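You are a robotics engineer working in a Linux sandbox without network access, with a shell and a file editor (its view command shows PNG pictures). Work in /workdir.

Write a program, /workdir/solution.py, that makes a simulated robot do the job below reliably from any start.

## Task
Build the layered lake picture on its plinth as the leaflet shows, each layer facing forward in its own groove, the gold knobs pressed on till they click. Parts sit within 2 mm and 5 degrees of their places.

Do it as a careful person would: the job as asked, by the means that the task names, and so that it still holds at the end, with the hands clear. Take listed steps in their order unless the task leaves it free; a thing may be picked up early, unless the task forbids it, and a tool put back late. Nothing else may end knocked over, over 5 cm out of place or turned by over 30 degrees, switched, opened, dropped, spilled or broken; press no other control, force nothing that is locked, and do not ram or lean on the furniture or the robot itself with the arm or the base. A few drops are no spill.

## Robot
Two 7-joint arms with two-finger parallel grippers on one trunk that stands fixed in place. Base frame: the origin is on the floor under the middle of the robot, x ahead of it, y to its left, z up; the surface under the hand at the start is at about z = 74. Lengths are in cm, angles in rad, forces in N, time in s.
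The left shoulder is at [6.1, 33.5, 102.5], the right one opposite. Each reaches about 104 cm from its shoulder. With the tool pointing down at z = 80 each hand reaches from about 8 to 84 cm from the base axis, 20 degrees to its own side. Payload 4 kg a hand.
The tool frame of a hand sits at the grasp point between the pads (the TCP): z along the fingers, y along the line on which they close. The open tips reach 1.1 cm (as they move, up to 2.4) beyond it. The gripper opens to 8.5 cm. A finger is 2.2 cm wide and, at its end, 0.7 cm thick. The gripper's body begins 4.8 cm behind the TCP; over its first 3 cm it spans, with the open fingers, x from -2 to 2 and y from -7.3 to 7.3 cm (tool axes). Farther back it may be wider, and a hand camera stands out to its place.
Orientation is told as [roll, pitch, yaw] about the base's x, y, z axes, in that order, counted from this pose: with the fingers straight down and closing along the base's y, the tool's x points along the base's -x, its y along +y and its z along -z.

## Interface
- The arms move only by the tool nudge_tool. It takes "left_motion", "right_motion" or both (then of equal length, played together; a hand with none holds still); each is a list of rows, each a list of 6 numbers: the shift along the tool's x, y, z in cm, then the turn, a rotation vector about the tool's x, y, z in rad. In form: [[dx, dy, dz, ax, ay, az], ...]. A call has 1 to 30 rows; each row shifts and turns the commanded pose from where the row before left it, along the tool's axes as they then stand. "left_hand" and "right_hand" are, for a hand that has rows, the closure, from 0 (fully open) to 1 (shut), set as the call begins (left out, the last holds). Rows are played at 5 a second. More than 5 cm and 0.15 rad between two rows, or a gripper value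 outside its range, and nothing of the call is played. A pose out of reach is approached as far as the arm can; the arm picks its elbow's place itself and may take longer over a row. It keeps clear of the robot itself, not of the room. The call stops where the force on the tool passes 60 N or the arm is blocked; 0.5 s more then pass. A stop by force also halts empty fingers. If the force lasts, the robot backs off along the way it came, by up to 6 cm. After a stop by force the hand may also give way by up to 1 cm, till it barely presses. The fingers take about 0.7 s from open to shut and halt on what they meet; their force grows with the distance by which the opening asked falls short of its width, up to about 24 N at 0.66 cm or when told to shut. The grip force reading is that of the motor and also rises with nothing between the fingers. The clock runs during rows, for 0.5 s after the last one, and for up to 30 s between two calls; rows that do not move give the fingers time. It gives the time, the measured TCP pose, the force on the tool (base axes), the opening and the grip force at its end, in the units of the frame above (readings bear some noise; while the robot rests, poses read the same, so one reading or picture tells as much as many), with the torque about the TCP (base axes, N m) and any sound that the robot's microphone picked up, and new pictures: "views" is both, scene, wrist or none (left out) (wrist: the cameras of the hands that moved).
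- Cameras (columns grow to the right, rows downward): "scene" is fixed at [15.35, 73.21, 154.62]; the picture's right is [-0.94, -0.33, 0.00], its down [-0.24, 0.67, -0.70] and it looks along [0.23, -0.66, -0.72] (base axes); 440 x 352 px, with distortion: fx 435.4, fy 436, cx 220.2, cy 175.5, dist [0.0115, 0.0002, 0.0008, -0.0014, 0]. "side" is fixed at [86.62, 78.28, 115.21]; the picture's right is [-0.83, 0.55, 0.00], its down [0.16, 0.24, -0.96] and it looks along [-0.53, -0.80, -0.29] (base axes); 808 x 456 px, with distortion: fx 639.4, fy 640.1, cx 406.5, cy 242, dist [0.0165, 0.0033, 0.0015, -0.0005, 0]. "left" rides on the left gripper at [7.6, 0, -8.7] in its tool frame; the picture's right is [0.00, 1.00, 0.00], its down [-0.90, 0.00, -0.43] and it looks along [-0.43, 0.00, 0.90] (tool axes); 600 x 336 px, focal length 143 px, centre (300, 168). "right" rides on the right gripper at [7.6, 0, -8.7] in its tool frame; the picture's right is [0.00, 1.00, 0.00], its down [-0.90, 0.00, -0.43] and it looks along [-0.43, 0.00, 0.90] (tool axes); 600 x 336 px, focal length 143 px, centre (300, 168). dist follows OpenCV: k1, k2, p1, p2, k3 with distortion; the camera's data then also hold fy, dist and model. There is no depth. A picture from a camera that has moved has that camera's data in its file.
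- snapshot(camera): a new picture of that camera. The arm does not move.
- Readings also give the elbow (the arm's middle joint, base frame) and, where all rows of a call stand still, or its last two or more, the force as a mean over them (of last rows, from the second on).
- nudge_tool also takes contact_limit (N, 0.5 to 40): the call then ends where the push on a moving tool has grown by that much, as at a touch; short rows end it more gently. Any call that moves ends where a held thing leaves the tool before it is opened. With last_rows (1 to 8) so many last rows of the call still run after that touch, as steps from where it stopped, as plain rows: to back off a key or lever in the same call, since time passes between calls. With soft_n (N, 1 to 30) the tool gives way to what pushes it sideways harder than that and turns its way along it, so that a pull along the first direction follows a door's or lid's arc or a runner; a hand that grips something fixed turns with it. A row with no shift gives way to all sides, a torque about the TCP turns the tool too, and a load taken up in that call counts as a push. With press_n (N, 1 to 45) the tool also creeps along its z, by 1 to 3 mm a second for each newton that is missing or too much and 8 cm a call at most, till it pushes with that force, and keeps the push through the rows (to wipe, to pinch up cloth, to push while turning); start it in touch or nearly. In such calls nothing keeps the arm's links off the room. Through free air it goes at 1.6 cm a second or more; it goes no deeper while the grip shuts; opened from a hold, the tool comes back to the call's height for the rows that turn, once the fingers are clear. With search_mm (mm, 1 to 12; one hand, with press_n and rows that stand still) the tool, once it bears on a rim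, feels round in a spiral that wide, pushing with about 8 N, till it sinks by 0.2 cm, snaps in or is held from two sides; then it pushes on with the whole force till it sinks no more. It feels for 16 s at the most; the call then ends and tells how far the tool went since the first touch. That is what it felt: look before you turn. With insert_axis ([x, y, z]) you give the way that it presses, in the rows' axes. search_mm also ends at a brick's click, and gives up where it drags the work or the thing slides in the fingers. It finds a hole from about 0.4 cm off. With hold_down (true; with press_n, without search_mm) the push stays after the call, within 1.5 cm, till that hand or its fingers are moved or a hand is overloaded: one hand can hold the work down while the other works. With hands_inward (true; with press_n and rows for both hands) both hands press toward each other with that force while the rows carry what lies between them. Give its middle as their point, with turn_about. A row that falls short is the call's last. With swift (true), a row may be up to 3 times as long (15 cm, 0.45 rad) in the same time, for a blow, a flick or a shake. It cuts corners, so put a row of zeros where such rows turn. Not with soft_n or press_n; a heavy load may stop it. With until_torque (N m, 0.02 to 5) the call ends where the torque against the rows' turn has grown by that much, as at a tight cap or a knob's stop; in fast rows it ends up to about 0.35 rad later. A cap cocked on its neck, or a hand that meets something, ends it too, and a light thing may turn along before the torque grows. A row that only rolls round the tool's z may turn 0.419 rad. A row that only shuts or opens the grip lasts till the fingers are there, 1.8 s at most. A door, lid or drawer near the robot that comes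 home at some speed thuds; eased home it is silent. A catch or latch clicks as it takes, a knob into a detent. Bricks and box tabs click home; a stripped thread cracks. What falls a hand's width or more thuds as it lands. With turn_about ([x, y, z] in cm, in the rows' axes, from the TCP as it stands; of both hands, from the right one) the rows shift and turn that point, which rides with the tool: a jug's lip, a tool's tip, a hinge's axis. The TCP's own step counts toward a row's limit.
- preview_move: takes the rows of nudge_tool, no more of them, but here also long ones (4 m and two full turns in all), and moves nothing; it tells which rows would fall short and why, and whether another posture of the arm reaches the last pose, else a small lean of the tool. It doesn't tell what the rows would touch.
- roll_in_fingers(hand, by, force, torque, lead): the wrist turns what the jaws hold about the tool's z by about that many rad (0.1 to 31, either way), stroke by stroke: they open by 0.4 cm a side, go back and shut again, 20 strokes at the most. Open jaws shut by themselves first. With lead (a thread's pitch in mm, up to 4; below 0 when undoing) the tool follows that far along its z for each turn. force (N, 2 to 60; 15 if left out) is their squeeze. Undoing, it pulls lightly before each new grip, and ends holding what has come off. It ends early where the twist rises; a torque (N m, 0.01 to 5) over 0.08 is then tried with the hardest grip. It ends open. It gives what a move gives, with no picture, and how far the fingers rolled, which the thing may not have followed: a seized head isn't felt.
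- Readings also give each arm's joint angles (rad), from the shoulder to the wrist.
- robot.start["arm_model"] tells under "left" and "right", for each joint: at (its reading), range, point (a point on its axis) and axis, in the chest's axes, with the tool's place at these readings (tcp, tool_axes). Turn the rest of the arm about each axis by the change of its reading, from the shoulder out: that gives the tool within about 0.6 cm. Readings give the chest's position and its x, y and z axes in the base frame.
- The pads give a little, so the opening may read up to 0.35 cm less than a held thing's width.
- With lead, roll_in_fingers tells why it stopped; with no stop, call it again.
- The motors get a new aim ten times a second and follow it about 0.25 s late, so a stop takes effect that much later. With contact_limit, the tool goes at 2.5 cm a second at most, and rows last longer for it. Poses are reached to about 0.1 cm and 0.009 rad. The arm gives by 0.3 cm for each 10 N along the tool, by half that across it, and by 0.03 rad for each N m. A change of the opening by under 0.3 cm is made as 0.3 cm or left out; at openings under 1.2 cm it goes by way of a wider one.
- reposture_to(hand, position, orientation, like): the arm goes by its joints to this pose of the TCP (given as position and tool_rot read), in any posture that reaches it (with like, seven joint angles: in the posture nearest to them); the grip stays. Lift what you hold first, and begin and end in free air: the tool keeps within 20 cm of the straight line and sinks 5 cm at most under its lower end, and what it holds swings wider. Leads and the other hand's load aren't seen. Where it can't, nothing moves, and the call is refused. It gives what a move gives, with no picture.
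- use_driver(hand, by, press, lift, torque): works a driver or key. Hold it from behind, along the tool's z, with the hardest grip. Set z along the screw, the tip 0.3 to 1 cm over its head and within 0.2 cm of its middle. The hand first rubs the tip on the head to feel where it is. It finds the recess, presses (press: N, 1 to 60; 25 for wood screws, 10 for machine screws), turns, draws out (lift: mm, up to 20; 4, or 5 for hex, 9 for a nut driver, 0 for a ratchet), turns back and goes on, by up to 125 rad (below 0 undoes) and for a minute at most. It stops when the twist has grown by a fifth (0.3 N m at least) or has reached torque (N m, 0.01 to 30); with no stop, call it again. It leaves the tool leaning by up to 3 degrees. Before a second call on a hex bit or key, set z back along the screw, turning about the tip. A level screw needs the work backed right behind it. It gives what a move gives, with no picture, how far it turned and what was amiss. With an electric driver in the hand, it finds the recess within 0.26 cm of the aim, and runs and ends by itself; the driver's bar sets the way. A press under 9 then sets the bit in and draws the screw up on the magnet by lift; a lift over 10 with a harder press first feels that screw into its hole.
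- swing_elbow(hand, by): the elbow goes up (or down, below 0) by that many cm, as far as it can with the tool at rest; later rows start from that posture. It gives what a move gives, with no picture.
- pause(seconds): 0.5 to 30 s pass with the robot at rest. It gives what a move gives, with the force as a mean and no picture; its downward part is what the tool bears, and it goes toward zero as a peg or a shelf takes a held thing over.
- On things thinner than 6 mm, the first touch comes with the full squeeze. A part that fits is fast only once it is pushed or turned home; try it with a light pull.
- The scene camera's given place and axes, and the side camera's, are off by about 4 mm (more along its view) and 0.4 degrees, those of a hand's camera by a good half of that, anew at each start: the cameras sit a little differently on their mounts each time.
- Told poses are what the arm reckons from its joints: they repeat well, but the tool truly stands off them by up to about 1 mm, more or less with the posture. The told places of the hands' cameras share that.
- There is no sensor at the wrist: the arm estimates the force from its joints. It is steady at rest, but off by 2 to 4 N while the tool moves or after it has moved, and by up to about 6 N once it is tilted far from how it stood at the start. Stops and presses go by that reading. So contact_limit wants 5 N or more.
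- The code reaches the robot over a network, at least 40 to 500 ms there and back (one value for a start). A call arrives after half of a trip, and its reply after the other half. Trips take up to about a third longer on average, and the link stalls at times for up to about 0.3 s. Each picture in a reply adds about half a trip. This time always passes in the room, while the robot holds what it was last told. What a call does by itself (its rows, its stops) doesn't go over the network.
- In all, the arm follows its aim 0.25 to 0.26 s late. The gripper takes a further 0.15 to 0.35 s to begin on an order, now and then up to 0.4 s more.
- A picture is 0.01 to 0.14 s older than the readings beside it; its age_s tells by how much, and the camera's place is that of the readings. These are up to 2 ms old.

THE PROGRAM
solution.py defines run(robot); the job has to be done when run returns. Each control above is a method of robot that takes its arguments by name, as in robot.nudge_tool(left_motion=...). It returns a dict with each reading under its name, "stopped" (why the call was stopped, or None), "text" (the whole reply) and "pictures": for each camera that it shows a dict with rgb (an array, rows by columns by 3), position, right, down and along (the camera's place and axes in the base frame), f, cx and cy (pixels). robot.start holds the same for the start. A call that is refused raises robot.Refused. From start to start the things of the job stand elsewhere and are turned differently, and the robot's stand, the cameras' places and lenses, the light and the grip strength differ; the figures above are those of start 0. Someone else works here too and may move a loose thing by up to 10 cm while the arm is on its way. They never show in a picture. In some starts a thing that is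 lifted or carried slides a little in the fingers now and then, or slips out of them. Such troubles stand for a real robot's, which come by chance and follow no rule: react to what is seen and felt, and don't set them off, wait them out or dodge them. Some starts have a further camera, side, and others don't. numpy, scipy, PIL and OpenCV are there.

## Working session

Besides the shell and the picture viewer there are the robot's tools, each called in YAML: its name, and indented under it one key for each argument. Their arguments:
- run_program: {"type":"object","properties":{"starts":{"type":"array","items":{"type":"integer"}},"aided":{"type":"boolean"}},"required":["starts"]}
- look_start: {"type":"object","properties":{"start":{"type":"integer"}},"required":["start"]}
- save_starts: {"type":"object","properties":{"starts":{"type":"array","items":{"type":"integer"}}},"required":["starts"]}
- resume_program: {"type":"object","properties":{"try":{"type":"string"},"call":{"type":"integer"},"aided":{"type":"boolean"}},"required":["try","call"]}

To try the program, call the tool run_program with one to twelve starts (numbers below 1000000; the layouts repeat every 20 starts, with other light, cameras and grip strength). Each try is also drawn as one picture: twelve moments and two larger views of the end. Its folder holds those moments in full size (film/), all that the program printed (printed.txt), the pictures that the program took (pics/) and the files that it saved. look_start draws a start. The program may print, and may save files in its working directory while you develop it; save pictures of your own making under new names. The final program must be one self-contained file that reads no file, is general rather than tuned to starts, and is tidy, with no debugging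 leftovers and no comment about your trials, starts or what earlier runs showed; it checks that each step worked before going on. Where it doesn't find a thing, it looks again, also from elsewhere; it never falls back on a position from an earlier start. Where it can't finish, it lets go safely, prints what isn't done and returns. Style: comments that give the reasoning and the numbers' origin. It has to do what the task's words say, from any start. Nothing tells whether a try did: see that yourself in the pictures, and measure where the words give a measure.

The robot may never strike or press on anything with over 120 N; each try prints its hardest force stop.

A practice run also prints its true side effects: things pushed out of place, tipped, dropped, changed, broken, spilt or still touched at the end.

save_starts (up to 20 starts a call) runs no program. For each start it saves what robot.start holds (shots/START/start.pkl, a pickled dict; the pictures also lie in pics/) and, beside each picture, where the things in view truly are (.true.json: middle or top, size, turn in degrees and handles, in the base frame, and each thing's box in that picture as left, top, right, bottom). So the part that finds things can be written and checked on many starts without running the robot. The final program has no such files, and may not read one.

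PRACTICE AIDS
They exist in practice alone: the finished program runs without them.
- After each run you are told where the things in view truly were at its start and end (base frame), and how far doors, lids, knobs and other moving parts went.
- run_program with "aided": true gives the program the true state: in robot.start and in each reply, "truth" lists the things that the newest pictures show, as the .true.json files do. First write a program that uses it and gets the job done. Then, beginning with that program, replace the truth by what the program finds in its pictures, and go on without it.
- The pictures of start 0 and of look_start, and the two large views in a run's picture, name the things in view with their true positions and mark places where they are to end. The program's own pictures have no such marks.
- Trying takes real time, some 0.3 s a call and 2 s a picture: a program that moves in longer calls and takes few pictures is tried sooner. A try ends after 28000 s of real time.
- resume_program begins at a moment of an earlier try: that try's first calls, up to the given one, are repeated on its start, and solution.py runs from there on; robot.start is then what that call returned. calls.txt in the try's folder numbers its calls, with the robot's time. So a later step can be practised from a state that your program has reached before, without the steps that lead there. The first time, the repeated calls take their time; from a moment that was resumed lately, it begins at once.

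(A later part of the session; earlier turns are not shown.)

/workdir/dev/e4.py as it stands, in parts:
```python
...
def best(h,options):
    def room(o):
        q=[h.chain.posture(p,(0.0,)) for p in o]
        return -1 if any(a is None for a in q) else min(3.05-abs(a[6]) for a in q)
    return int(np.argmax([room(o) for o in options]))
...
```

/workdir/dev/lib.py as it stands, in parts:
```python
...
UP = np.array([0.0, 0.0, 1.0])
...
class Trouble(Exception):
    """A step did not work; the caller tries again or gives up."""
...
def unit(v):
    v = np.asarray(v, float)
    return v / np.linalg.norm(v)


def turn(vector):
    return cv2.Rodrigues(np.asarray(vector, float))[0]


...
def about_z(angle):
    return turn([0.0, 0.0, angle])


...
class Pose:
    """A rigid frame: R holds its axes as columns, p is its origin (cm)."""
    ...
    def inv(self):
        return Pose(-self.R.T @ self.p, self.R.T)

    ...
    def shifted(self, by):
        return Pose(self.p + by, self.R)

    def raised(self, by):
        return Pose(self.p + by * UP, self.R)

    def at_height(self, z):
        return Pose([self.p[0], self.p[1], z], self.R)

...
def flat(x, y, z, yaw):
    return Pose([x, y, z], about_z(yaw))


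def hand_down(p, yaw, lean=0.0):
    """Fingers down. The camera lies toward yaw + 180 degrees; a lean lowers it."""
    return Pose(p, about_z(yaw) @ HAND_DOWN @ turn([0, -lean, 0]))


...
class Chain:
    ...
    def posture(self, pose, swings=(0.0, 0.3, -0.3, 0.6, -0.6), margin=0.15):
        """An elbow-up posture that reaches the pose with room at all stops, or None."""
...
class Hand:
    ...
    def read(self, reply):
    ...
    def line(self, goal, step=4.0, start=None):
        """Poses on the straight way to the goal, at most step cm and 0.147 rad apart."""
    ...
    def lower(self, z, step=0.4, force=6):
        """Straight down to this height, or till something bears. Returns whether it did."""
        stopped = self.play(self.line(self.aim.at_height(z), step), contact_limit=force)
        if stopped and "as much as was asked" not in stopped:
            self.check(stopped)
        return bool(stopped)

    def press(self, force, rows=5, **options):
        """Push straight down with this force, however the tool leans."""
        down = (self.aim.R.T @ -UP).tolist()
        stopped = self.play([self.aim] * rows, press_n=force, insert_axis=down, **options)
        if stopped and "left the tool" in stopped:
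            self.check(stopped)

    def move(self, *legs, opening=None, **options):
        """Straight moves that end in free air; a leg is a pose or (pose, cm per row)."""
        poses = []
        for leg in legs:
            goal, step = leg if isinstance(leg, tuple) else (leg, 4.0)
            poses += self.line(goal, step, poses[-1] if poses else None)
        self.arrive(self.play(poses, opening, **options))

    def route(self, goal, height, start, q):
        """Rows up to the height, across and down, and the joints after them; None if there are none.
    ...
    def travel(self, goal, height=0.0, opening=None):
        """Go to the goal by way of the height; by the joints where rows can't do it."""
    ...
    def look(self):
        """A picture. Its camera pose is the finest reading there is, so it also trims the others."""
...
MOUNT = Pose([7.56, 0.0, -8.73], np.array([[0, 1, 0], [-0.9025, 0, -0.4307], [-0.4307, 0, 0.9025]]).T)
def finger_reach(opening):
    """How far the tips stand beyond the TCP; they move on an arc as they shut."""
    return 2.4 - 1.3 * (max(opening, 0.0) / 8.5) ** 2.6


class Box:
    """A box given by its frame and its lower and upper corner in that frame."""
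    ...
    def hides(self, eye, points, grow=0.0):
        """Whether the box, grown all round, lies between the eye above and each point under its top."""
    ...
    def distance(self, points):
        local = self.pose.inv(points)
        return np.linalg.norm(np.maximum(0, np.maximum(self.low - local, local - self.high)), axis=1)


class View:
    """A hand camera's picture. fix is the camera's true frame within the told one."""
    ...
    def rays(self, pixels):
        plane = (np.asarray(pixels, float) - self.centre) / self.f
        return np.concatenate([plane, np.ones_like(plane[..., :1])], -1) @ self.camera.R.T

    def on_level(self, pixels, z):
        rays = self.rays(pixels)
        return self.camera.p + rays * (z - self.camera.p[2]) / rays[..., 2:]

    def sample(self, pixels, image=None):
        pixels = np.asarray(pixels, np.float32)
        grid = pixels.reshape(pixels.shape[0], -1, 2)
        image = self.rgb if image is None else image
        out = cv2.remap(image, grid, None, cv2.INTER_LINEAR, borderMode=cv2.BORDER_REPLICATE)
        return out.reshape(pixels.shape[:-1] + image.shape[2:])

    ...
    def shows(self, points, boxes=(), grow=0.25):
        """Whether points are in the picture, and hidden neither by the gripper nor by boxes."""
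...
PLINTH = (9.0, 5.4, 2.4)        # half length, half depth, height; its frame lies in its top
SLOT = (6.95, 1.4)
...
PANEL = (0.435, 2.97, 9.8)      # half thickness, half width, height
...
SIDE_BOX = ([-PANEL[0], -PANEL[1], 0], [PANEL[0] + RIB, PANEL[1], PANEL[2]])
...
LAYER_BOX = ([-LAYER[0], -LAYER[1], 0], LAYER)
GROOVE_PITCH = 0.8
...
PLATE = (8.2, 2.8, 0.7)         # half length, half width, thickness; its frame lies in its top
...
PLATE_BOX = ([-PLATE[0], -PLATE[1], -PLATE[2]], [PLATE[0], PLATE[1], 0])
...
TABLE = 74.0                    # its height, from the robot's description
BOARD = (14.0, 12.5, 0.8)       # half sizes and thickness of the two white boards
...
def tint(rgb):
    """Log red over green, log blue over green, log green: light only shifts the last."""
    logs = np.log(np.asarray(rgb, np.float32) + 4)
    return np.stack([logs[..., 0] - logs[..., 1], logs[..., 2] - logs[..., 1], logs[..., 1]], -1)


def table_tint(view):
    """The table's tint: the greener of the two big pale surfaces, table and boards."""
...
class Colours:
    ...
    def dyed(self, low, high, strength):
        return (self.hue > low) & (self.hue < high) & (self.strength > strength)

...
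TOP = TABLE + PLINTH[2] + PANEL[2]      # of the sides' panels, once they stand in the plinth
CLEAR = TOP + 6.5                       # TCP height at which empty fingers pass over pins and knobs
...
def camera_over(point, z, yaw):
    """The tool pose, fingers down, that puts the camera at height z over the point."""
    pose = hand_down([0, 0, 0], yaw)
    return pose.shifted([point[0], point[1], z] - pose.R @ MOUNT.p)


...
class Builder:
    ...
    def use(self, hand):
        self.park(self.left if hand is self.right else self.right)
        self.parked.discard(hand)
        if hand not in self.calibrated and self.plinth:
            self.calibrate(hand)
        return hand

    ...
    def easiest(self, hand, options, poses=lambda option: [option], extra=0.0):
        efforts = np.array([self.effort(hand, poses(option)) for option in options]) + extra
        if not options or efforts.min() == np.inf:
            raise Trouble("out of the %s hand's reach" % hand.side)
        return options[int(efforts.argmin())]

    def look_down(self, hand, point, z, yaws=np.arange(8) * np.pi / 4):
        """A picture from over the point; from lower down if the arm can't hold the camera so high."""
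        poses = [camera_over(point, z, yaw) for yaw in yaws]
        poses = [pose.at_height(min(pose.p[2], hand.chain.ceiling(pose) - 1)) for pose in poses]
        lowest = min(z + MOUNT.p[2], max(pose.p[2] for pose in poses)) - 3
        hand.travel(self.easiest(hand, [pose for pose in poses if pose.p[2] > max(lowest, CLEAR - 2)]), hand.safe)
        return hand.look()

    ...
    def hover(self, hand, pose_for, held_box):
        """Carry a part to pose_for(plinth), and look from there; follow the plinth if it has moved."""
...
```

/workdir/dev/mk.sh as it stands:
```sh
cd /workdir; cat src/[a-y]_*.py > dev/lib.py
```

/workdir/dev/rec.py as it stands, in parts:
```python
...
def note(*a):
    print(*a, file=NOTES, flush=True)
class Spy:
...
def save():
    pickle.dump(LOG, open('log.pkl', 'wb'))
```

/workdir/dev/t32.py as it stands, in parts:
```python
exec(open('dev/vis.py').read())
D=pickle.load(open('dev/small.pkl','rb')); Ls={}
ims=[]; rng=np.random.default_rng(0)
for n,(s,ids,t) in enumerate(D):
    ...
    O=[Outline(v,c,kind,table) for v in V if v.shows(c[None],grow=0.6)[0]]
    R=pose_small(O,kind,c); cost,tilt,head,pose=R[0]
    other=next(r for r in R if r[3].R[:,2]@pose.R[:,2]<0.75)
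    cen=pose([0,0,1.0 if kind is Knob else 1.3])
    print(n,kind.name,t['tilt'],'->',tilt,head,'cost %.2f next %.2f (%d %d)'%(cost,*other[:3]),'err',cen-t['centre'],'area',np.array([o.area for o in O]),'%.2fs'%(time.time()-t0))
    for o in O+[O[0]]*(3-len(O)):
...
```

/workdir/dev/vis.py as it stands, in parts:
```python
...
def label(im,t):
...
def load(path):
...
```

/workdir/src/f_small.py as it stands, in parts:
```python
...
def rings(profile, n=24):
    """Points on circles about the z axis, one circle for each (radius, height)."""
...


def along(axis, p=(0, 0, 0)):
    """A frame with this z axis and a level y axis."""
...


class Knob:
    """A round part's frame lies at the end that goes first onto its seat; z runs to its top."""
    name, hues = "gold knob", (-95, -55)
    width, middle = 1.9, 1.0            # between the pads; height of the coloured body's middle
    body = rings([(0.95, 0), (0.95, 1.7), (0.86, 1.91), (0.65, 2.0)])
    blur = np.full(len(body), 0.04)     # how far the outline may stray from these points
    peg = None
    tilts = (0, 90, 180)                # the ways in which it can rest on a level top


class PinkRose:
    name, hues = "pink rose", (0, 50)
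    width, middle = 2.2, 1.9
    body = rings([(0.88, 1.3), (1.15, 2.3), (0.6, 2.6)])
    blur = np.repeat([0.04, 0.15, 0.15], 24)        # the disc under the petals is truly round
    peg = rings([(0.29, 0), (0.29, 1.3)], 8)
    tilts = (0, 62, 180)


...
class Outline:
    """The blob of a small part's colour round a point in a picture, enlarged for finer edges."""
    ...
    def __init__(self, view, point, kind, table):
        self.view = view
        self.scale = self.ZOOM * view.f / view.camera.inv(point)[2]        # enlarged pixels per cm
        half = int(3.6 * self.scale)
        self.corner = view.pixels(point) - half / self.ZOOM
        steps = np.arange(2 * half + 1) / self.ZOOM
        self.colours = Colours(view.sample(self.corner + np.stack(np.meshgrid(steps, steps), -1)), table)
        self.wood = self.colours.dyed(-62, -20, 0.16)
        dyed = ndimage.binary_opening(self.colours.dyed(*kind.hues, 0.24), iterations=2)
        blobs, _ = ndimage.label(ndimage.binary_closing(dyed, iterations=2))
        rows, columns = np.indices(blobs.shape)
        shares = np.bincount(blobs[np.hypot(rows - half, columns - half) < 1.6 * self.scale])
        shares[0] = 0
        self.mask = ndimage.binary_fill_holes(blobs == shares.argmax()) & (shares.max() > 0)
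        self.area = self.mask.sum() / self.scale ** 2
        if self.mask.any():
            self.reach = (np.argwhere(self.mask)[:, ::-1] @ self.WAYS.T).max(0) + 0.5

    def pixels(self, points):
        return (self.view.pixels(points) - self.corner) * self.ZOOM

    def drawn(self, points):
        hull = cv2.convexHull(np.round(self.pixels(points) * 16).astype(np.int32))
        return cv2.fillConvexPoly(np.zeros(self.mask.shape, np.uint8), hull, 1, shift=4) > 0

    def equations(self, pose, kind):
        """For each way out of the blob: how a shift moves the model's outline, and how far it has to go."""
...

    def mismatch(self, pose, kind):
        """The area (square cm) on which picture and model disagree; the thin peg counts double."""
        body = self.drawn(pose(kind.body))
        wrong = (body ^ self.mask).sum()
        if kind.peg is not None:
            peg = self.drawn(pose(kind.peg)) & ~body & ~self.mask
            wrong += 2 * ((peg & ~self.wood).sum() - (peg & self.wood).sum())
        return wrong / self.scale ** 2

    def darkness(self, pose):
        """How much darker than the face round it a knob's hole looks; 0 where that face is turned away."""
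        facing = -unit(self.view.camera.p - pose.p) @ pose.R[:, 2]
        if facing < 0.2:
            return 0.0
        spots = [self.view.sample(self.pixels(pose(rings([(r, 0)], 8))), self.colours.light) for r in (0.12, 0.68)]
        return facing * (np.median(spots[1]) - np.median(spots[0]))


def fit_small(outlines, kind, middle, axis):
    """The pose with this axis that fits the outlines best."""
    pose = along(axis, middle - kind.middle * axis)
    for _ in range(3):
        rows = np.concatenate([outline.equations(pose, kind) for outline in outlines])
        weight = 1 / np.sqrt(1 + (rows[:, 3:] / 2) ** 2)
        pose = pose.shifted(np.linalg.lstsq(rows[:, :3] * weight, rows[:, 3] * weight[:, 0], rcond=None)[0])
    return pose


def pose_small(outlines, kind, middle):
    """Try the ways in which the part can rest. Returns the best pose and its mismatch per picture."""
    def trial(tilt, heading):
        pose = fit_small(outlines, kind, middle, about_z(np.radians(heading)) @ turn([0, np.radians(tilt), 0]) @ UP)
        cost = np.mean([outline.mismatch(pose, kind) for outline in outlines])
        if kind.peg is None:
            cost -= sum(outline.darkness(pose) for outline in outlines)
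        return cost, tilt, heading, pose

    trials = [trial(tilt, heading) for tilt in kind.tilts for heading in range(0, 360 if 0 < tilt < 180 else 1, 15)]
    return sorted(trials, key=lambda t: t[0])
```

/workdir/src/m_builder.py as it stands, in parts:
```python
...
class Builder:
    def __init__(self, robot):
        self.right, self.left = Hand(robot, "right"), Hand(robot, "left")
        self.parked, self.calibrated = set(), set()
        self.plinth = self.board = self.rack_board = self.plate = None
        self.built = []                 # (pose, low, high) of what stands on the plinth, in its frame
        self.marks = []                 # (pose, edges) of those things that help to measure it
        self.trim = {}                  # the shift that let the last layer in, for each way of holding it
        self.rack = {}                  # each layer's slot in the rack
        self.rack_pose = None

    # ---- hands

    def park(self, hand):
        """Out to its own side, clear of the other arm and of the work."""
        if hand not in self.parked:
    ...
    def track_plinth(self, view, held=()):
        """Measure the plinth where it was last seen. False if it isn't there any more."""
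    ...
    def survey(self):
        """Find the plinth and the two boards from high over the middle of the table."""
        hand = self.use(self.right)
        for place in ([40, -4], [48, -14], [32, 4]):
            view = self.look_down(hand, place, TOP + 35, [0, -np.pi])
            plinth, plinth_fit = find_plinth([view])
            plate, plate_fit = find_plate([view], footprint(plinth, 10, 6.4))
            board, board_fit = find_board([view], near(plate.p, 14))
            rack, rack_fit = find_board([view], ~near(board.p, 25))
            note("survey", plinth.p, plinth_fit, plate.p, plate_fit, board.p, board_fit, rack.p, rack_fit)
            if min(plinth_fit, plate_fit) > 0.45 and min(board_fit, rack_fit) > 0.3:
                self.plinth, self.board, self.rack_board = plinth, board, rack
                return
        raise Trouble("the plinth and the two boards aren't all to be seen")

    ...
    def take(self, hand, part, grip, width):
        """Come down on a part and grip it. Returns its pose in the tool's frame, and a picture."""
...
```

View /workdir/runs/012_start37/film.png

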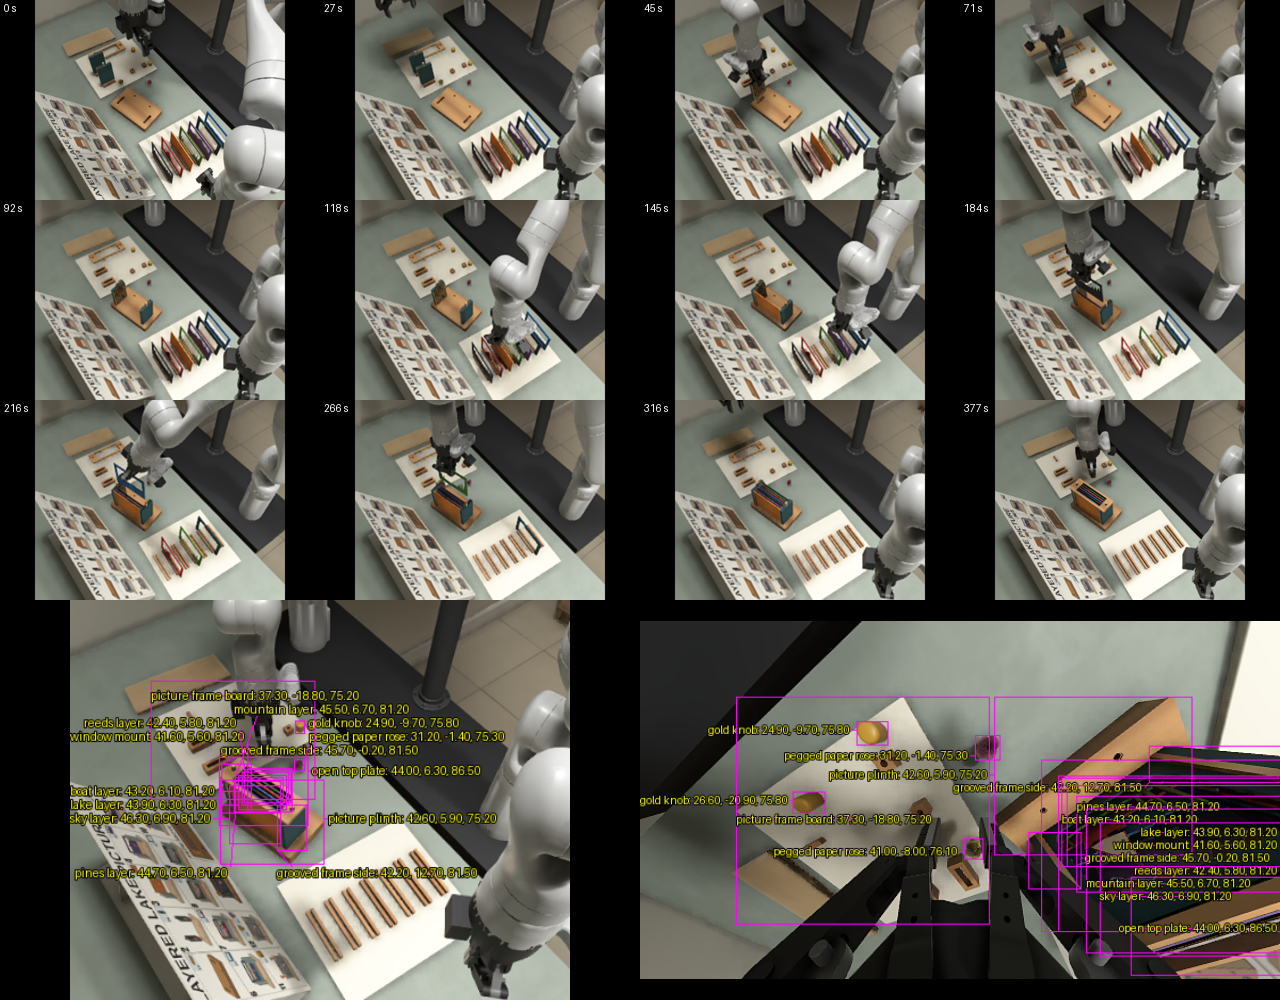

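```bash
cd /workdir && python3 - <<'EOF'
import re
s=open('src/f_small.py').read()
a=s.index('    def mismatch(self'); 
s=s[:a]+'''    def mismatch(self, pose, kind):
        """The area (square cm) on which picture and model disagree, less what speaks for the model."""
        body = self.drawn(pose(kind.body))
        wrong = (body ^ self.mask).sum() / self.scale ** 2
        facing = unit(pose.p - self.view.camera.p) @ pose.R[:, 2]       # 1 if the lower end faces the camera
        if kind.peg is None:
            # A knob's hole is far darker than the face round it.
            hole, face = (np.median(self.view.sample(self.pixels(pose(rings([(r, 0)], 8))), self.colours.light))
                          for r in (0.12, 0.68))
            return wrong - 4 * max(facing - 0.1, 0) * (min(face - hole, 1.0) - 0.3)
        # A peg is a thin strip of wood; wood that goes on beside it is something else.
        free = ~body | (facing > 0)
        peg = self.drawn(pose(kind.peg)) & free
        beside = self.drawn(pose(kind.peg * [2.6, 2.6, 1])) & free & ~peg
        score = (peg & ~self.wood).sum() - (peg & self.wood).sum() + 0.7 * (beside & self.wood).sum()
        return wrong + 2 * score / self.scale ** 2


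def fit_small(outlines, kind, middle, axis):
    """The pose with this axis that fits the outlines best."""
    pose = along(axis, middle - kind.middle * axis)
    for _ in range(3):
        rows = np.concatenate([outline.equations(pose, kind) for outline in outlines])
        weight = 1 / np.sqrt(1 + (rows[:, 3:] / 2) ** 2)
        pose = pose.shifted(np.linalg.lstsq(rows[:, :3] * weight, rows[:, 3] * weight[:, 0], rcond=None)[0])
    return pose


def lowest(pose, kind):
    return pose(kind.solid)[:, 2].min()


def pose_small(outlines, kind, middle):
    """Try the ways in which the part can rest. Returns the best pose, its cost and its lead over any unlike one."""
    def trial(tilt, heading):
        pose = fit_small(outlines, kind, middle, about_z(np.radians(heading)) @ turn([0, np.radians(tilt), 0]) @ UP)
        sunk = max(TABLE - 0.3 - lowest(pose, kind), 0)
        return np.mean([outline.mismatch(pose, kind) for outline in outlines]) + 2 * sunk, tilt, heading, pose

    trials = [trial(tilt, heading) for tilt in kind.tilts for heading in range(0, 360 if 0 < tilt < 180 else 1, 15)]
    _, tilt, heading, _ = min(trials, key=lambda t: t[0])
    cost, _, _, pose = min((trial(tilt, heading + more) for more in range(-9, 10, 3)), key=lambda t: t[0])
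    rival = min(t[0] for t in trials if t[3].R[:, 2] @ pose.R[:, 2] < 0.5)
    return pose, cost, rival - cost


def goldness(outlines):
    """Above 0 for a knob, below for the green rose: their hues are close, but the knob is redder."""
    colours = np.concatenate([o.colours.tint[ndimage.binary_erosion(o.mask, iterations=5)] for o in outlines])
    bright = colours[colours[:, 2] >= np.median(colours[:, 2])]
    return np.median(bright[:, 0] + 0.2 * bright[:, 1]) - 0.11
'''
s=s.replace('''    peg = None
''','''    peg, solid = None, body
''').replace('''    tilts = (0, 62, 180)''','''    solid = np.r_[peg, rings([(0.88, 1.3), (1.1, 1.5), (1.1, 2.6)])]
    tilts = (0, 62, 90, 180)''')
open('src/f_small.py','w').write(s)
s=open('dev/t32.py').read()
s=s.replace('''R=pose_small(O,kind,c); cost,tilt,head,pose=R[0]
    other=next(r for r in R if r[3].R[:,2]@pose.R[:,2]<0.75)''','''pose,cost,lead=pose_small(O,kind,c); a=pose.R[:,2]; tilt=round(np.degrees(np.arccos(a[2]))); head=round(np.degrees(np.arctan2(a[1],a[0])))''').replace("'cost %.2f next %.2f (%d %d)'%(cost,*other[:3])","'cost %.2f lead %.2f low %.2f gold %.3f'%(cost,lead,lowest(pose,kind),goldness(O))")
open('dev/t32.py','w').write(s)
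EOF
sh dev/mk.sh; python3 dev/t32.py
```

```text
0 pink rose 62 -> 62 -171 cost 0.44 lead 1.44 low 74.04 gold 0.386 err [-0.05  0.    0.11] area [2.33 2.37 4.  ] 0.15s
1 green rose 0 -> 0 0 cost 1.19 lead 0.76 low 74.69 gold -0.034 err [-0.12  0.01 -0.11] area [4.9  3.19 5.01] 0.14s
2 gold knob 0 -> 0 0 cost 0.66 lead 0.52 low 74.81 gold 0.050 err [-0.07  0.1   0.01] area [4.65 3.38 4.56] 0.10s
3 gold knob 87 -> 90 165 cost 0.36 lead 0.29 low 74.08 gold 0.037 err [-0.02  0.08  0.13] area [4.23 3.64 4.37] 0.08s
4 pink rose 3 -> 62 24 cost 1.61 lead 0.18 low 75.80 gold 0.383 err [-0.57 -0.31  0.27] area [4.79 2.31 5.13] 0.09s
5 green rose 61 -> 62 102 cost 0.59 lead 1.76 low 74.63 gold -0.046 err [-0.06 -0.17 -0.09] area [2.46 2.33] 0.06s
6 gold knob 0 -> 0 0 cost 0.62 lead 0.66 low 74.11 gold 0.028 err [0.03 0.09 0.11] area [4.4  3.52 4.06] 0.07s
7 pink rose 0 -> 0 0 cost 1.07 lead 0.66 low 73.92 gold 0.393 err [ 0.04  0.05 -0.08] area [4.39 3.3  4.13] 0.18s
8 green rose 0 -> 0 0 cost 1.21 lead 0.46 low 74.68 gold -0.036 err [ 0.09  0.06 -0.12] area [4.59 3.78 4.42] 0.22s
9 gold knob 0 -> 0 0 cost 0.85 lead 0.42 low 74.89 gold 0.040 err [-0.03  0.08  0.09] area [4.26 3.52 4.26] 0.17s
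10 gold knob 0 -> 0 0 cost 0.82 lead 0.52 low 74.92 gold 0.037 err [0.04 0.04 0.12] area [4.1  3.48 4.3 ] 0.17s
11 pink rose 62 -> 62 87 cost 0.53 lead 1.25 low 73.91 gold 0.368 err [ 0.   -0.07 -0.02] area [3.96 2.55 2.49] 0.23s
12 green rose 0 -> 0 0 cost 1.14 lead 0.73 low 74.75 gold -0.039 err [-0.12  0.06 -0.05] area [4.65 3.71 4.92] 0.23s
13 gold knob 90 -> 90 84 cost 0.62 lead 0.17 low 74.09 gold 0.033 err [-0.09 -0.08  0.14] area [4.72 4.19 4.46] 0.08s
14 gold knob 90 -> 90 87 cost 0.50 lead 0.13 low 74.05 gold 0.033 err [-0.06 -0.02  0.1 ] area [4.37 3.89 4.35] 0.08s
15 pink rose 62 -> 62 96 cost 0.70 lead 1.29 low 73.85 gold 0.366 err [ 0.18  0.02 -0.07] area [4.1  2.73 2.47] 0.09s
16 green rose 0 -> 0 0 cost 0.91 lead 0.61 low 73.67 gold -0.037 err [ 0.14 -0.01 -0.33] area [4.28 3.38 4.26] 0.10s
17 gold knob 90 -> 90 174 cost 0.54 lead 0.15 low 74.04 gold 0.039 err [0.15 0.11 0.09] area [4.45 3.73 4.62] 0.08s
18 gold knob 0 -> 0 0 cost 0.94 lead 0.46 low 74.75 gold 0.046 err [ 0.1   0.01 -0.05] area [4.47 3.05 4.32] 0.08s
19 pink rose 180 -> 180 6 cost 0.76 lead 1.59 low 73.97 gold 0.309 err [ 0.08 -0.02 -0.03] area [2.97 2.32 3.2 ] 0.10s
20 green rose 0 -> 0 0 cost 0.97 lead 0.83 low 74.67 gold -0.041 err [ 0.13 -0.1  -0.13] area [4.92 3.68 4.81] 0.10s
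21 gold knob 0 -> 0 0 cost 0.53 lead 0.60 low 74.10 gold 0.033 err [ 0.15 -0.05  0.1 ] area [4.14 3.64 4.03] 0.08s
22 gold knob 0 -> 0 0 cost 0.55 lead 0.59 low 74.81 gold 0.033 err [ 0.11 -0.05  0.01] area [4.72 3.65 4.62] 0.08s
```

```bash
cd /workdir && python3 - <<'EOF'
s=open('src/f_small.py').read()
s=s.replace('''        sunk = max(TABLE - 0.3 - lowest(pose, kind), 0)
        return np.mean([outline.mismatch(pose, kind) for outline in outlines]) + 2 * sunk, tilt, heading, pose
''','''        afloat = max(np.abs(LEVELS - lowest(pose, kind)).min() - 0.3, 0)
        return np.mean([outline.mismatch(pose, kind) for outline in outlines]) + 2 * afloat, tilt, heading, pose
''').replace("0.7 * (beside","(beside").replace('''class Knob:''','''LEVELS = TABLE + np.array([0, BOARD[2], PLINTH[2]])       # what a small part may rest on


class Knob:''')
s=s.replace('''    peg, solid = None, body
''','''    peg, solid = None, body
    flank = (0.0, 1.8)                  # from where to where the pads can bear on it
''').replace('''    tilts = (0, 62, 90, 180)''','''    flank = (1.5, 2.6)
    tilts = (0, 62, 90, 180)''')
s+='''

def small_spots(view, kind, boxes):
    """Where blobs of about this part's colour and size lie on the table, the likeliest first."""
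    colours = view.colours
    blobs, count = ndimage.label(ndimage.binary_opening(colours.dyed(*kind.hues, 0.25), np.ones((2, 2))))
    spots = []
    for number, window in enumerate(ndimage.find_objects(blobs), 1):
        pixels = np.argwhere(blobs[window] == number) + [window[0].start, window[1].start]
        pixel = pixels.mean(0)[::-1]
        if view.rays(pixel)[2] > -0.2:
            continue
        point = view.on_level(pixel, TABLE + 1.7)
        area = len(pixels) * (view.camera.inv(point)[2] / view.f) ** 2
        if 1.2 < area < 12 and len(pixels) > 0.35 * blobs[window].size and view.shows(point[None], boxes, 0)[0]:
            red, blue, _ = np.median(colours.tint[tuple(pixels.T)], 0)
            gold = red + 0.2 * blue > 0.11
            spots.append((kind is not PinkRose and gold != (kind is Knob), point))
    return [point for _, point in sorted(spots, key=lambda spot: spot[0])]


# ---------------------------------------------------------------- room for the gripper

def filled(low, high, spacing):
    """Points through a box and through its mirror image across the tool's y."""
    steps = [np.linspace(a, b, int(np.ceil((b - a) / spacing)) + 1) for a, b in zip(low, high)]
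    points = np.stack(np.meshgrid(*steps), -1).reshape(-1, 3)
    return np.r_[points, points * [1, -1, 1]]


def finger_points(width, opening):
    """The pads and the links behind them, all the way from this opening to a part's width."""
    near, far, tip = width / 2 + 0.1, opening / 2, finger_reach(width)
    return np.r_[filled([-1.1, near, tip - 2], [1.1, far + 0.66, tip], 0.7),
                 filled([-0.7, far + 1.35, tip - 2], [0.7, far + 1.35, tip - 0.65], 0.7)]


# Linkage, body, camera, the box opposite it and the wrist, from the description and from pictures of the hand.
BODY = np.r_[filled([-2, 0, -4.8], [2, 4.5, -1.3], 1.5), filled([-2, 0, -8.5], [2, 7.3, -4.8], 2),
             filled([4, 0, -11.5], [9.7, 4.5, -8.5], 2), filled([-5.6, 0, -12.5], [-4, 3, -8.5], 2),
             rings([(4.5, z) for z in (-8.5, -10.5, -13, -16)] + [(7, z) for z in range(-19, -38, -3)], 12)]


def clearance(points, boxes):
    return min(points[:, 2].min() - TABLE, *(box.distance(points).min() for box in boxes))


def occupied(points, outlines):
    """Which points may lie in a loose thing: no picture shows bare ground behind them, and some show a thing."""
    bare, thing = np.zeros((2, len(points)), bool)
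    for outline in outlines:
        pixels = outline.view.pixels(points)
        seen = outline.view.sample(pixels[:, None], outline.ground)[:, 0]
        bare |= seen > 0.5
        thing |= seen < -0.5
    return thing & ~bare & (points[:, 2] < TABLE + 3.5)


def round_grips(kind, lean):
    """Tool poses in a round part's frame at this lean, each with its flaw: the less it holds, the more."""
    tip, grips = finger_reach(kind.width), []
    flank = np.linspace([0, 0, kind.flank[0]], [0, 0, kind.flank[1]], 20)
    for across in (0, 0.4, -0.4, 0.8, -0.8):
        for depth in np.arange(0, 1.7, 0.15):
            grip = hand_down(flank.mean(0), 0, lean) * Pose([across, 0, depth - tip])
            local = grip.inv(flank)
            held = np.ptp(kind.flank) * ((np.abs(local[:, 0]) < 1.1) & (local[:, 2] < tip)).mean()
            if held > 0.6:
                grips.append((2 * (np.ptp(kind.flank) - held) - depth + abs(across), grip))
    return sorted(grips, key=lambda grip: grip[0])
'''
s=s.replace('''        if self.mask.any():
            self.reach = (np.argwhere(self.mask)[:, ::-1] @ self.WAYS.T).max(0) + 0.5
''','''        if self.mask.any():
            self.reach = (np.argwhere(self.mask)[:, ::-1] @ self.WAYS.T).max(0) + 0.5

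    def note_ground(self, pose, kind):
        """Mark each pixel of the whole picture: 1 for bare ground, -1 for another thing, 0 if it tells nothing."""
        colours = self.view.colours
        self.ground = np.float32(colours.strength < 0.15) * (colours.light > -1.6) - (colours.strength > 0.2)
        own = cv2.convexHull(np.round(self.view.pixels(pose(kind.solid * [1.25, 1.25, 1]))).astype(np.int32))
        cv2.fillConvexPoly(self.ground, own, 0)
''')
open('src/f_small.py','w').write(s)
EOF
cat > src/n_small.py <<'EOF'

    # ---- knobs and roses

    def obstacles(self):
        """What the gripper has to keep off, but for the table and the small loose things."""
        x, y, z = PLINTH
        # The leaflet leans back by some 30 degrees from a foot that lies 16 cm or more beyond the boards' middle.
        leaflet = Pose([self.leaflet_x, self.plinth.p[1], TABLE], turn([0, 0.5, 0]))
        return [Box(self.plinth, [-x, -y, -z], [x, y, 0]),
                Box(self.plinth * Pose([0, SLOT[1], 0]), [-PLATE[0], -PANEL[1], 0], [PLATE[0], PANEL[1], PANEL[2] + PLATE[2]]),
                Box(self.board, np.negative(BOARD), [*BOARD[:2], 0]),
                Box(self.rack_board, np.negative(BOARD), [*BOARD[:2], 1.2]),
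                Box(leaflet, [0, -32, 0], [30, 32, 32]),
                *(Box(self.plinth * seat, [-1, -1, 0], [1, 1, height]) for seat, height in self.crowns)]

    def close_looks(self, hand, point, taken):
        """Pictures of a point from three sides and from 15 cm up; from sides other than those already taken."""
        boxes, hull = self.obstacles(), np.r_[BODY, finger_points(6, 7)]
        options, extra = [], []
        for z in (15, 20, 24):
            for yaw in np.arange(12) * np.pi / 6:
                poses = [camera_over(point + about_z(yaw) @ [x, y, 0], point[2] + z, yaw) for x, y in ((2, -8), (-7, 0), (2, 8))]
                poses = [pose for pose in poses if clearance(pose(hull), boxes) > 1.2
                         and not any(box.hides(pose(MOUNT.p), point[None], 1.3)[0] for box in boxes[1:2])]
                ways = [pose for a, b in zip(poses, poses[1:]) for pose in hand.line(b, 2, a)]
                if len(poses) > 1 and all(clearance(pose(hull), boxes) > 0.8 for pose in ways):
                    options.append(poses)
                    extra.append(z + 6 * (3 - len(poses)) + sum(8 * np.cos(yaw - view.tool.yaw) ** 2 for view in taken[:1]))
            if sum(len(poses) == 3 for poses in options) > 4:
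                break
        poses = self.easiest(hand, options, lambda poses: poses, np.array(extra))
        self.approach(hand, poses[0], 7.0)
        views = [hand.look()]
        for pose in poses[1:]:
            hand.move(pose)
            views.append(hand.look())
        return views

    def approach(self, hand, goal, opening=None):
        """Go to a pose: low, if the way there is free, else over the frame."""
        low = max(min(hand.aim.p[2], goal.p[2] + 4), goal.p[2], TABLE + 8)
        way, hull = hand.route(goal, low, hand.aim, hand.q), np.r_[BODY, finger_points(2, 7), [[0, 0, 5]]]
        boxes = self.obstacles()
        free = way and all(clearance(pose(hull), boxes) > 1.5 for pose in way[0] if pose.p[2] >= low - 0.01)
        hand.travel(goal, low if free else hand.safe, opening)

    def inspect(self, hand, kind, point):
        """Look closely at a spot. Returns the pose of the part there and its outlines, or None."""
        views = []
        for _ in range(3):
            views += self.close_looks(hand, point, views)
            outlines = [o for o in (Outline(view, point, kind, hand.table) for view in views) if 1.5 < o.area < 7]
            if len(outlines) < 2 or (kind is not PinkRose and (goldness(outlines) > 0) != (kind is Knob)):
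                note("  not", kind.name, point, len(outlines), len(outlines) > 1 and goldness(outlines))
                return None
            pose, cost, lead = pose_small(outlines, kind, point)
            note("  small", kind.name, views[-1].index, pose([0, 0, 1 if kind is Knob else 1.3]), pose.R[:, 2], "cost %.2f lead %.2f" % (cost, lead))
            point = pose([0, 0, kind.middle])
            if cost > 2.2:                # not the same in all pictures: it may have been moved meanwhile
                views = []
            elif lead > 0.3 or len(views) > 3:
                # What rests on a level top has that top's height, which is known better than it is seen.
                gap = LEVELS - lowest(pose, kind)
                gap = gap[np.abs(gap).argmin()]
                pose = pose.raised(gap * (-0.2 < gap < 0.45))
                for outline in outlines:
                    outline.note_ground(pose, kind)
                return pose, outlines
        return None

    def locate(self, hand, kind):
        """Find a loose part of this kind, from one high place after another."""
        middle = (self.plinth.p[:2] + self.board.p[:2]) / 2
        places = [middle + [-4, 0], middle + [8, 0], self.plinth.p[:2] + [-8, 14], self.plinth.p[:2] + [8, 12],
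                  self.board.p[:2] + [-8, -14]]
        tried = []
        for place in [None] * (self.overview is not None) + places:
            if place is not None:
                self.overview = self.look_down(hand, place, TOP + 26, [0, np.pi])
            for point in small_spots(self.overview, kind, self.obstacles()[1:2]):
                taken = tried + self.emptied * (place is None) + [(self.plinth * seat).p for seat, _ in self.crowns]
                if point[0] > self.leaflet_x + 3 or any(np.linalg.norm((point - other)[:2]) < 2 for other in taken):
                    continue
                found = self.inspect(hand, kind, point)
                if found:
                    self.emptied.append(point)
                    return found
                tried.append(point)
            if place is not None:
                self.emptied = []
        raise Trouble("no loose %s is to be seen" % kind.name)

    def plan(self, hand, kind, part, outlines, goals):
        """How to carry a round part to one of the goals: (pick, put, grip), or None.

        The tool leans against the part's axis; about that axis it is free to turn, at both ends.
        """
        boxes, best = self.obstacles(), (np.inf, None)
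        fingers, wide = finger_points(kind.width, kind.width + 1.2), finger_points(kind.width, kind.width + 2) * [1.4, 1, 1]
        spins = [flat(0, 0, 0, yaw) for yaw in np.radians(np.arange(0, 360, 20))]

        def ends(places, grip, loose):
            found = []
            for place in (place * spin for place in places for spin in spins):
                tool = place * grip
                if tool.R[2, 2] > -np.cos(0.9) or abs(tool.R[2, 1]) > 0.35:
                    continue
                room = clearance(tool(BODY), boxes)
                q = hand.chain.posture(tool.raised(2), margin=0.25) if room > 0.7 and self_clear(tool) else None
                if q is not None and not (loose and occupied(tool(BODY), outlines).any()):
                    cost = 4 * max(abs(q[6]) - 2.2, 0) + 30 * bool(q[2]) + 30 * (1 + tool.R[2, 2]) + 20 * abs(tool.R[2, 1])
                    crowd = occupied(tool(wide), outlines).sum() if loose else 0
                    found.append((cost + 6 * max(2 - room, 0) + 0.3 * crowd, q[6], place))
            return found

        for lean in np.radians(np.arange(-135, 136, 7.5)):
            tilts = [np.arccos(np.clip(pose.R[2, 2], -1, 1)) for pose in (part, goals[0])]
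            grips = round_grips(kind, lean) if all(abs(abs(lean) - tilt) < 0.9 for tilt in tilts) else []
            if not grips or 30 * max(1 - np.cos(abs(lean) - tilt) for tilt in tilts) + 8 * grips[0][0] > best[0]:
                continue
            picks = ends([part], grips[len(grips) // 3][1], True)
            puts = ends(goals, grips[len(grips) // 3][1], False) if picks else []
            for flaw, grip in grips if puts else []:
                free = [end for end in puts if clearance((end[2] * grip)(fingers), boxes) > 0.12]
                pairs = [(a[0] + b[0] + 8 * flaw + 0.7 * abs(a[1] - b[1]) + 0.5 * abs(a[1] - hand.q[6] - hand.q[2]), (a[2], b[2], grip))
                         for a in picks if free and clearance((a[2] * grip)(fingers), boxes) > 0.15
                         and not occupied((a[2] * grip)(fingers), outlines).any() for b in free]
                best = min([best] + pairs, key=lambda option: option[0])
                if 8 * flaw > best[0]:
                    break
        return best[1]
EOF
cat >> src/f_small.py <<'EOF'


def self_clear(tool):
    """Whether the wrist, 31 cm behind the TCP, stays well off the robot's trunk."""
    return tool([0, 0, -31])[0] > 17
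EOF
sh dev/mk.sh; python3 dev/t32.py | cut -c1-110 | sed -n '5p;20p'; grep -n "small_looks\|plate depth" -A3 runs/012_start37/notes.txt | tail -30; tail -45 runs/012_start37/calls.txt | cut -c1-150
```

```text
4 pink rose 3 -> 0 0 cost 1.87 lead 0.97 low 75.04 gold 0.383 err [-0.02 -0.05 -0.06] area [4.79 2.31 5.13] 0.
19 pink rose 180 -> 180 6 cost 0.81 lead 1.56 low 73.97 gold 0.309 err [ 0.08 -0.02 -0.03] area [2.97 2.32 3.2
88:  plate depth [0.   0.04 0.  ]
89:  plate depth [0.11 0.08 0.  ]
90-  ~true in hand 56 open top plate [-0.15 -0.08  0.83] tilt 1
91-  plinth 57 [0.01 0.05 0.03] 0.01 [0.01 0.01] 153 171
92-  board [ 37.3 -18.9  74.8] 177.0 0.8931460976600647
196 320.0 s snapshot
197 321.6 s nudge_tool
198 324.7 s nudge_tool
199 326.6 s nudge_tool
200 326.8 s snapshot
201 328.7 s nudge_tool
202 333.0 s nudge_tool
203 333.1 s snapshot
204 334.9 s nudge_tool
205 335.1 s snapshot
206 337.6 s nudge_tool
207 339.3 s nudge_tool
208 339.4 s snapshot
209 341.4 s nudge_tool
210 342.5 s nudge_tool
211 342.6 s snapshot
212 344.2 s nudge_tool
213 347.6 s nudge_tool
214 347.8 s snapshot
215 350.1 s nudge_tool
216 350.2 s snapshot
217 354.4 s nudge_tool
218 354.6 s snapshot
219 356.1 s nudge_tool
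220 356.3 s snapshot
221 357.9 s nudge_tool
222 358.0 s snapshot
223 360.7 s nudge_tool
224 360.8 s snapshot
225 362.1 s nudge_tool
226 362.3 s snapshot
227 363.7 s nudge_tool
228 363.8 s snapshot
229 367.5 s nudge_tool
230 367.7 s snapshot
231 369.1 s nudge_tool
232 369.2 s snapshot
233 370.6 s nudge_tool
234 370.7 s snapshot
235 373.5 s nudge_tool
236 373.6 s snapshot
237 375.0 s nudge_tool
238 375.1 s snapshot
239 376.5 s nudge_tool
240 376.6 s snapshot
```

```bash
cd /workdir && python3 - <<'EOF'
s=open('src/m_builder.py').read()
s=s.replace('''        self.rack_pose = None

    # ---- hands''','''        self.rack_pose = None
        self.crowns = []                # (seat, height) of the knobs and roses in their places
        self.overview, self.emptied = None, []      # the last high picture, and spots cleared since
        self.leaflet_x = None

    # ---- hands''').replace('''                self.plinth, self.board, self.rack_board = plinth, board, rack
''','''                self.plinth, self.board, self.rack_board = plinth, board, rack
                self.leaflet_x = board.p[0] + 16
''')
open('src/m_builder.py','w').write(s)
EOF
cat >> src/n_small.py <<'EOF'

    def take_small(self, hand, kind, part, grip):
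        self.approach(hand, (part * grip).raised(3.5), kind.width + 1.2)
        shift = self.small_shift(hand, hand.look(), kind, part)
        note("  before grip", shift)
        if shift is None or np.linalg.norm(shift) > 0.6:
            raise Trouble("the %s isn't where it was" % kind.name)
        return self.take(hand, part, grip, kind.width)

    @staticmethod
    def small_shift(hand, view, kind, pose):
        """How far the part is seen from this pose, across the line of sight; None if it isn't seen."""
        middle = pose([0, 0, kind.middle])
        outline = Outline(view, middle, kind, hand.table)
        if outline.area < 1:
            return None
        shift = fit_small([outline], kind, middle, pose.R[:, 2]).p - pose.p
        return shift
EOF
sed -i 's/        pose = pose.shifted(np.linalg.lstsq(rows\[:, :3\] \* weight, rows\[:, 3\] \* weight\[:, 0\], rcond=None)\[0\])/        pose = pose.shifted(np.linalg.lstsq(rows[:, :3] * weight, rows[:, 3] * weight[:, 0], rcond=0.02)[0])/' src/f_small.py
cat > dev/res.py <<'EOF'

def restore(robot, run):
    """dev: the builder's state after the top plate of an earlier try"""
    L = pickle.load(open('/workdir/runs/%s/log.pkl' % run, 'rb'))
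    b = Builder(robot); T = {}
    for e in L:
        h = getattr(b, e['side']); h.fix = Pose(e['fp'], e['fR'])
        if h.table is None: h.table = table_tint(View(e['pic'], Pose(), e['w']))
        for t in e['truth'] or []: T[t['name']] = t
    P = lambda n, z: flat(*T[n]['centre'][:2], z, np.radians(T[n]['yaw']))
    b.plinth, b.board, b.rack_board = P('picture plinth', 76.4), P('picture frame board', 74.8) * flat(0,0,0,np.pi/2), P('picture layer board', 74.8) * flat(0,0,0,np.pi/2)
    b.leaflet_x = b.board.p[0] + 16; b.calibrated = {b.left, b.right}; b.parked = {b.left}
    for s in (-1, 1): b.built.append((flat(s * SLOT[0], SLOT[1], 0, np.pi * (s > 0)), *SIDE_BOX))
    for k in range(7): b.built.append((Pose([0, SLOT[1] + GROOVE_PITCH * (3 - k), 0]), *LAYER_BOX))
    seat = Pose([0, SLOT[1], PANEL[2] + PLATE[2]]); b.built.append((seat, *PLATE_BOX)); b.marks = [(seat, fitted_plate_edges)]
    b.right.closure = 1 - b.right.width / 8.5
    b.track_plinth(b.right.look())
    return b
EOF
python3 - <<'EOF'
import pickle
L=pickle.load(open('/workdir/runs/012_start37/log.pkl','rb')); print([(i,e['tag'],e['n']) for i,e in enumerate(L)][55:61])
print([t for t in L[58]['truth'] if 'board' in t['name']])
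EOF
grep "board \[" runs/012_start37/notes.txt
```

```text
[(55, 'set_plate<attempt', 205), (56, 'set_plate<attempt', 208), (57, 'set_plate<attempt', 211), (58, 'look_down<board_views', 214), (59, 'look_down<board_views', 216), (60, 'small_looks<run', 218)]
[{'name': 'picture frame board', 'centre': [37.3, -18.8, 75.2], 'size': [25.0, 28.0, 2.4], 'yaw': -92.0, 'tilt': 0, 'foot_top_z': [74.0, 76.4]}]
  board [ 37.3 -18.9  74.8] 177.0 0.8165581822395325
  board [ 37.3 -18.9  74.8] 177.0 0.8302753567695618
  board [37.3 32.1 74.8] 174.0 0.687917947769165
  board [ 37.3 -18.9  74.8] 177.0 0.8931460976600647
```

```bash
cd /workdir && cat > dev/e6.py <<'EOF'

def extra(r): return ' | '.join(l for l in r['text'].split('\n') if not l.startswith(('left_', 'right_', 'chest', 'time_s')))[:300]
def tr(robot,kind,p):
    T=[t for t in robot.truth if t['name']==('gold knob' if kind is Knob else 'pegged paper rose')]
    t=min(T,key=lambda t:np.linalg.norm(t['centre']-p)); return np.array(t['centre']),t['tilt']
def one(b,robot,kind,seat,off):
    h=b.use(b.right); t0=robot.t
    part,O=b.locate(h,kind)
    early=0 if kind is Knob else 0.75
    c0=time.process_time(); plan=b.plan(h,kind,part,O,[(b.plinth*seat).raised(early)])
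    pick,put,grip=plan; put=b.plinth.inv*put.raised(-early)
    note('plan %.1fs'%(time.process_time()-c0),'lean',np.degrees(np.arccos(-grip.R[2,2])),grip.inv([0,0,kind.middle]),'pick yaw',np.degrees((pick*grip).yaw),'put yaw',np.degrees((put*grip).yaw))
    held,view=b.take_small(h,kind,pick,grip)
    note(' ref shift',view.index,view.tool.R.T@b.small_shift(h,view,kind,view.tool*held),'w',h.width)
    h.safe=CLEAR+1.5; h.move((h.aim.raised(2),0.7))
    out=[np.sign(seat.p[0])*3,0,3.5] if kind is Knob else [0,-3,3.5]
    view=b.hover(h,lambda pl: pl*Pose(out)*put*held.inv,lambda v:[Box(v.tool*held,[-1.2,-1.2,0],[1.2,1.2,2.6])])
    note(' hover shift',view.index,view.tool.R.T@b.small_shift(h,view,kind,view.tool*held), 'true',(view.tool*held).inv(tr(robot,kind,view.tool.p)[0]))
    home=b.plinth*put*held.inv; depth=1.1 if kind is Knob else 1.3
    h.move(home.raised(3.5),home.raised(depth+0.5)); view=h.look(); b.track_plinth(view,[Box(view.tool*held,[-1.2,-1.2,0],[1.2,1.2,2.6])])
    note(' near shift',view.index,view.tool.R.T@b.small_shift(h,view,kind,view.tool*held))
    home=b.plinth*put*held.inv
    for o in off:
        goal=home.shifted(home.R[:,1]*o); h.move(goal.raised(depth+0.4)); v=h.look()
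        h.lower(home.p[2]+depth-0.5,0.25,6); note('  poke',o,v.tool.p-home.p,'->',h.pose.p-home.p,h.force,extra(h.reply))
        if o!=off[-1]: h.move(h.aim.at_height(home.p[2]+depth+0.4))
    if h.pose.p[2]>home.p[2]+depth-0.3:
        h.press(10,2,search_mm=3); note('  search',h.pose.p-home.p,h.force,extra(h.reply)); h.look()
    if kind is Knob:
        h.lower(home.p[2]-0.3,0.25,8); note('  lower',h.pose.p-home.p,h.force,extra(h.reply))
        for f in (12,18,25):
            h.press(f,5); note('  press',f,h.pose.p-home.p,h.force,extra(h.reply))
    h.look(); h.grip(kind.width+0.5); h.look(); note('  open',extra(h.reply))
    h.safe=CLEAR; h.move(h.aim.raised(4)); h.look()
    b.crowns.append((seat,2.6)); p,t=tr(robot,kind,h.pose.p); note('RESULT',kind.name,b.plinth.inv(p)-seat.p,t,'time',robot.t-t0)
def run(robot):
    robot=Spy(robot)
    try:
        b=restore(robot,'012_start37')
        one(b,robot,Knob,Pose([-6.95,1.4,10.5]),[0])
        one(b,robot,Knob,Pose([6.95,1.4,10.5]),[0.3,0.2,0.1,0,-0.1,-0.2,-0.3,0.25])
        one(b,robot,GreenRose,Pose([4,-3.5,-1.3]),[0])
        one(b,robot,PinkRose,Pose([-4,-3.5,-1.3]),[0.3,0.2,0.1,0,-0.1,-0.2,-0.3,0.25])
    except Exception:
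        note(traceback.format_exc()[-900:])
    finally:
        save()
EOF
sh dev/mk.sh; cat dev/lib.py dev/rec.py dev/res.py dev/e6.py > solution.py; python3 -c "import ast;ast.parse(open('solution.py').read())"
cat > dev/t34.py <<'EOF'
# offline test of the planner
exec(open('dev/vis.py').read())
D=pickle.load(open('dev/small.pkl','rb')); Ls={}
class R: pass
for n,(s,ids,t) in enumerate(D):
    if len(sys.argv)>1 and str(n) not in sys.argv[1:]: continue
    if s not in Ls: Ls[s]=load(f'runs/012_start{s}')
    L=Ls[s]; T={}
    for e in L:
        for u in e['truth'] or []: T[u['name']]=u
    r=R(); r.start=pickle.load(open(f'shots/{s%20}/start.pkl','rb')); b=Builder(r)
    P = lambda n, z: flat(*T[n]['centre'][:2], z, np.radians(T[n]['yaw']))
    b.plinth, b.board, b.rack_board = P('picture plinth', 76.4), P('picture frame board', 74.8) * flat(0,0,0,np.pi/2), P('picture layer board', 74.8) * flat(0,0,0,np.pi/2)
    b.leaflet_x=b.board.p[0]+16
    V=[L[i]['v'] for i in ids]; table=(tint(V[0].rgb)-V[0].colours.tint)[0,0]
    kind=Knob if t['name'][0]=='g' else PinkRose if n in (0,4,7,11,15,19) else GreenRose
    c=np.r_[t['centre'][:2],75.7]
    O=[Outline(v,c,kind,table) for v in V if v.shows(c[None],grow=0.6)[0]]
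    pose,cost,lead=pose_small(O,kind,c); gap=LEVELS-lowest(pose,kind); gap=gap[np.abs(gap).argmin()]; pose=pose.raised(gap*(-.2<gap<.45))
    for o in O: o.note_ground(pose,kind)
    seat=Pose([6.95,1.4,10.5]) if kind is Knob else Pose([4 if kind is GreenRose else -4,-3.5,-0.55])
    t0=time.time(); plan=b.plan(b.right,kind,pose,O,[b.plinth*seat]); dt=time.time()-t0
    if plan is None: print(n,kind.name,t['centre'],t['tilt'],'NONE %.1fs'%dt); continue
    pick,put,grip=plan; ln=lambda p:round(np.degrees(np.arccos(-p.R[2,2])))
    print(n,kind.name,t['centre'],t['tilt'],'%.1fs'%dt,'lean',ln(grip)*np.sign(-grip.R[2,0]),'mid',grip.inv([0,0,np.mean(kind.flank)])-[0,0,finger_reach(kind.width)],'pick',ln(pick*grip),round(np.degrees((pick*grip).yaw)),'put yaw',round(np.degrees((b.plinth.inv*put*grip).yaw)))
EOF
python3 dev/t34.py
```

```text
0 pink rose [24.6, -17.8, 74.8] 62 NONE 0.0s
1 green rose [41.1, -19.2, 76.1] 0 1.3s lean -23.0 mid [ 0.   0.  -0.9] pick 23 80 put yaw 100
2 gold knob [31.6, -16.5, 75.8] 0 4.0s lean 0.0 mid [ 0.    0.   -0.75] pick 0 160 put yaw -180
3 gold knob [22.9, -6.1, 74.9] 87 NONE 0.0sTraceback (most recent call last):
  File "/workdir/dev/t34.py", line 7, in <module>
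    if s not in Ls: Ls[s]=load(f'runs/012_start{s}')
                          ~~~~^^^^^^^^^^^^^^^^^^^^^^
  File "<string>", line 27, in load
  File "<string>", line 730, in table_tint
TypeError: 'NoneType' object is not callable
```

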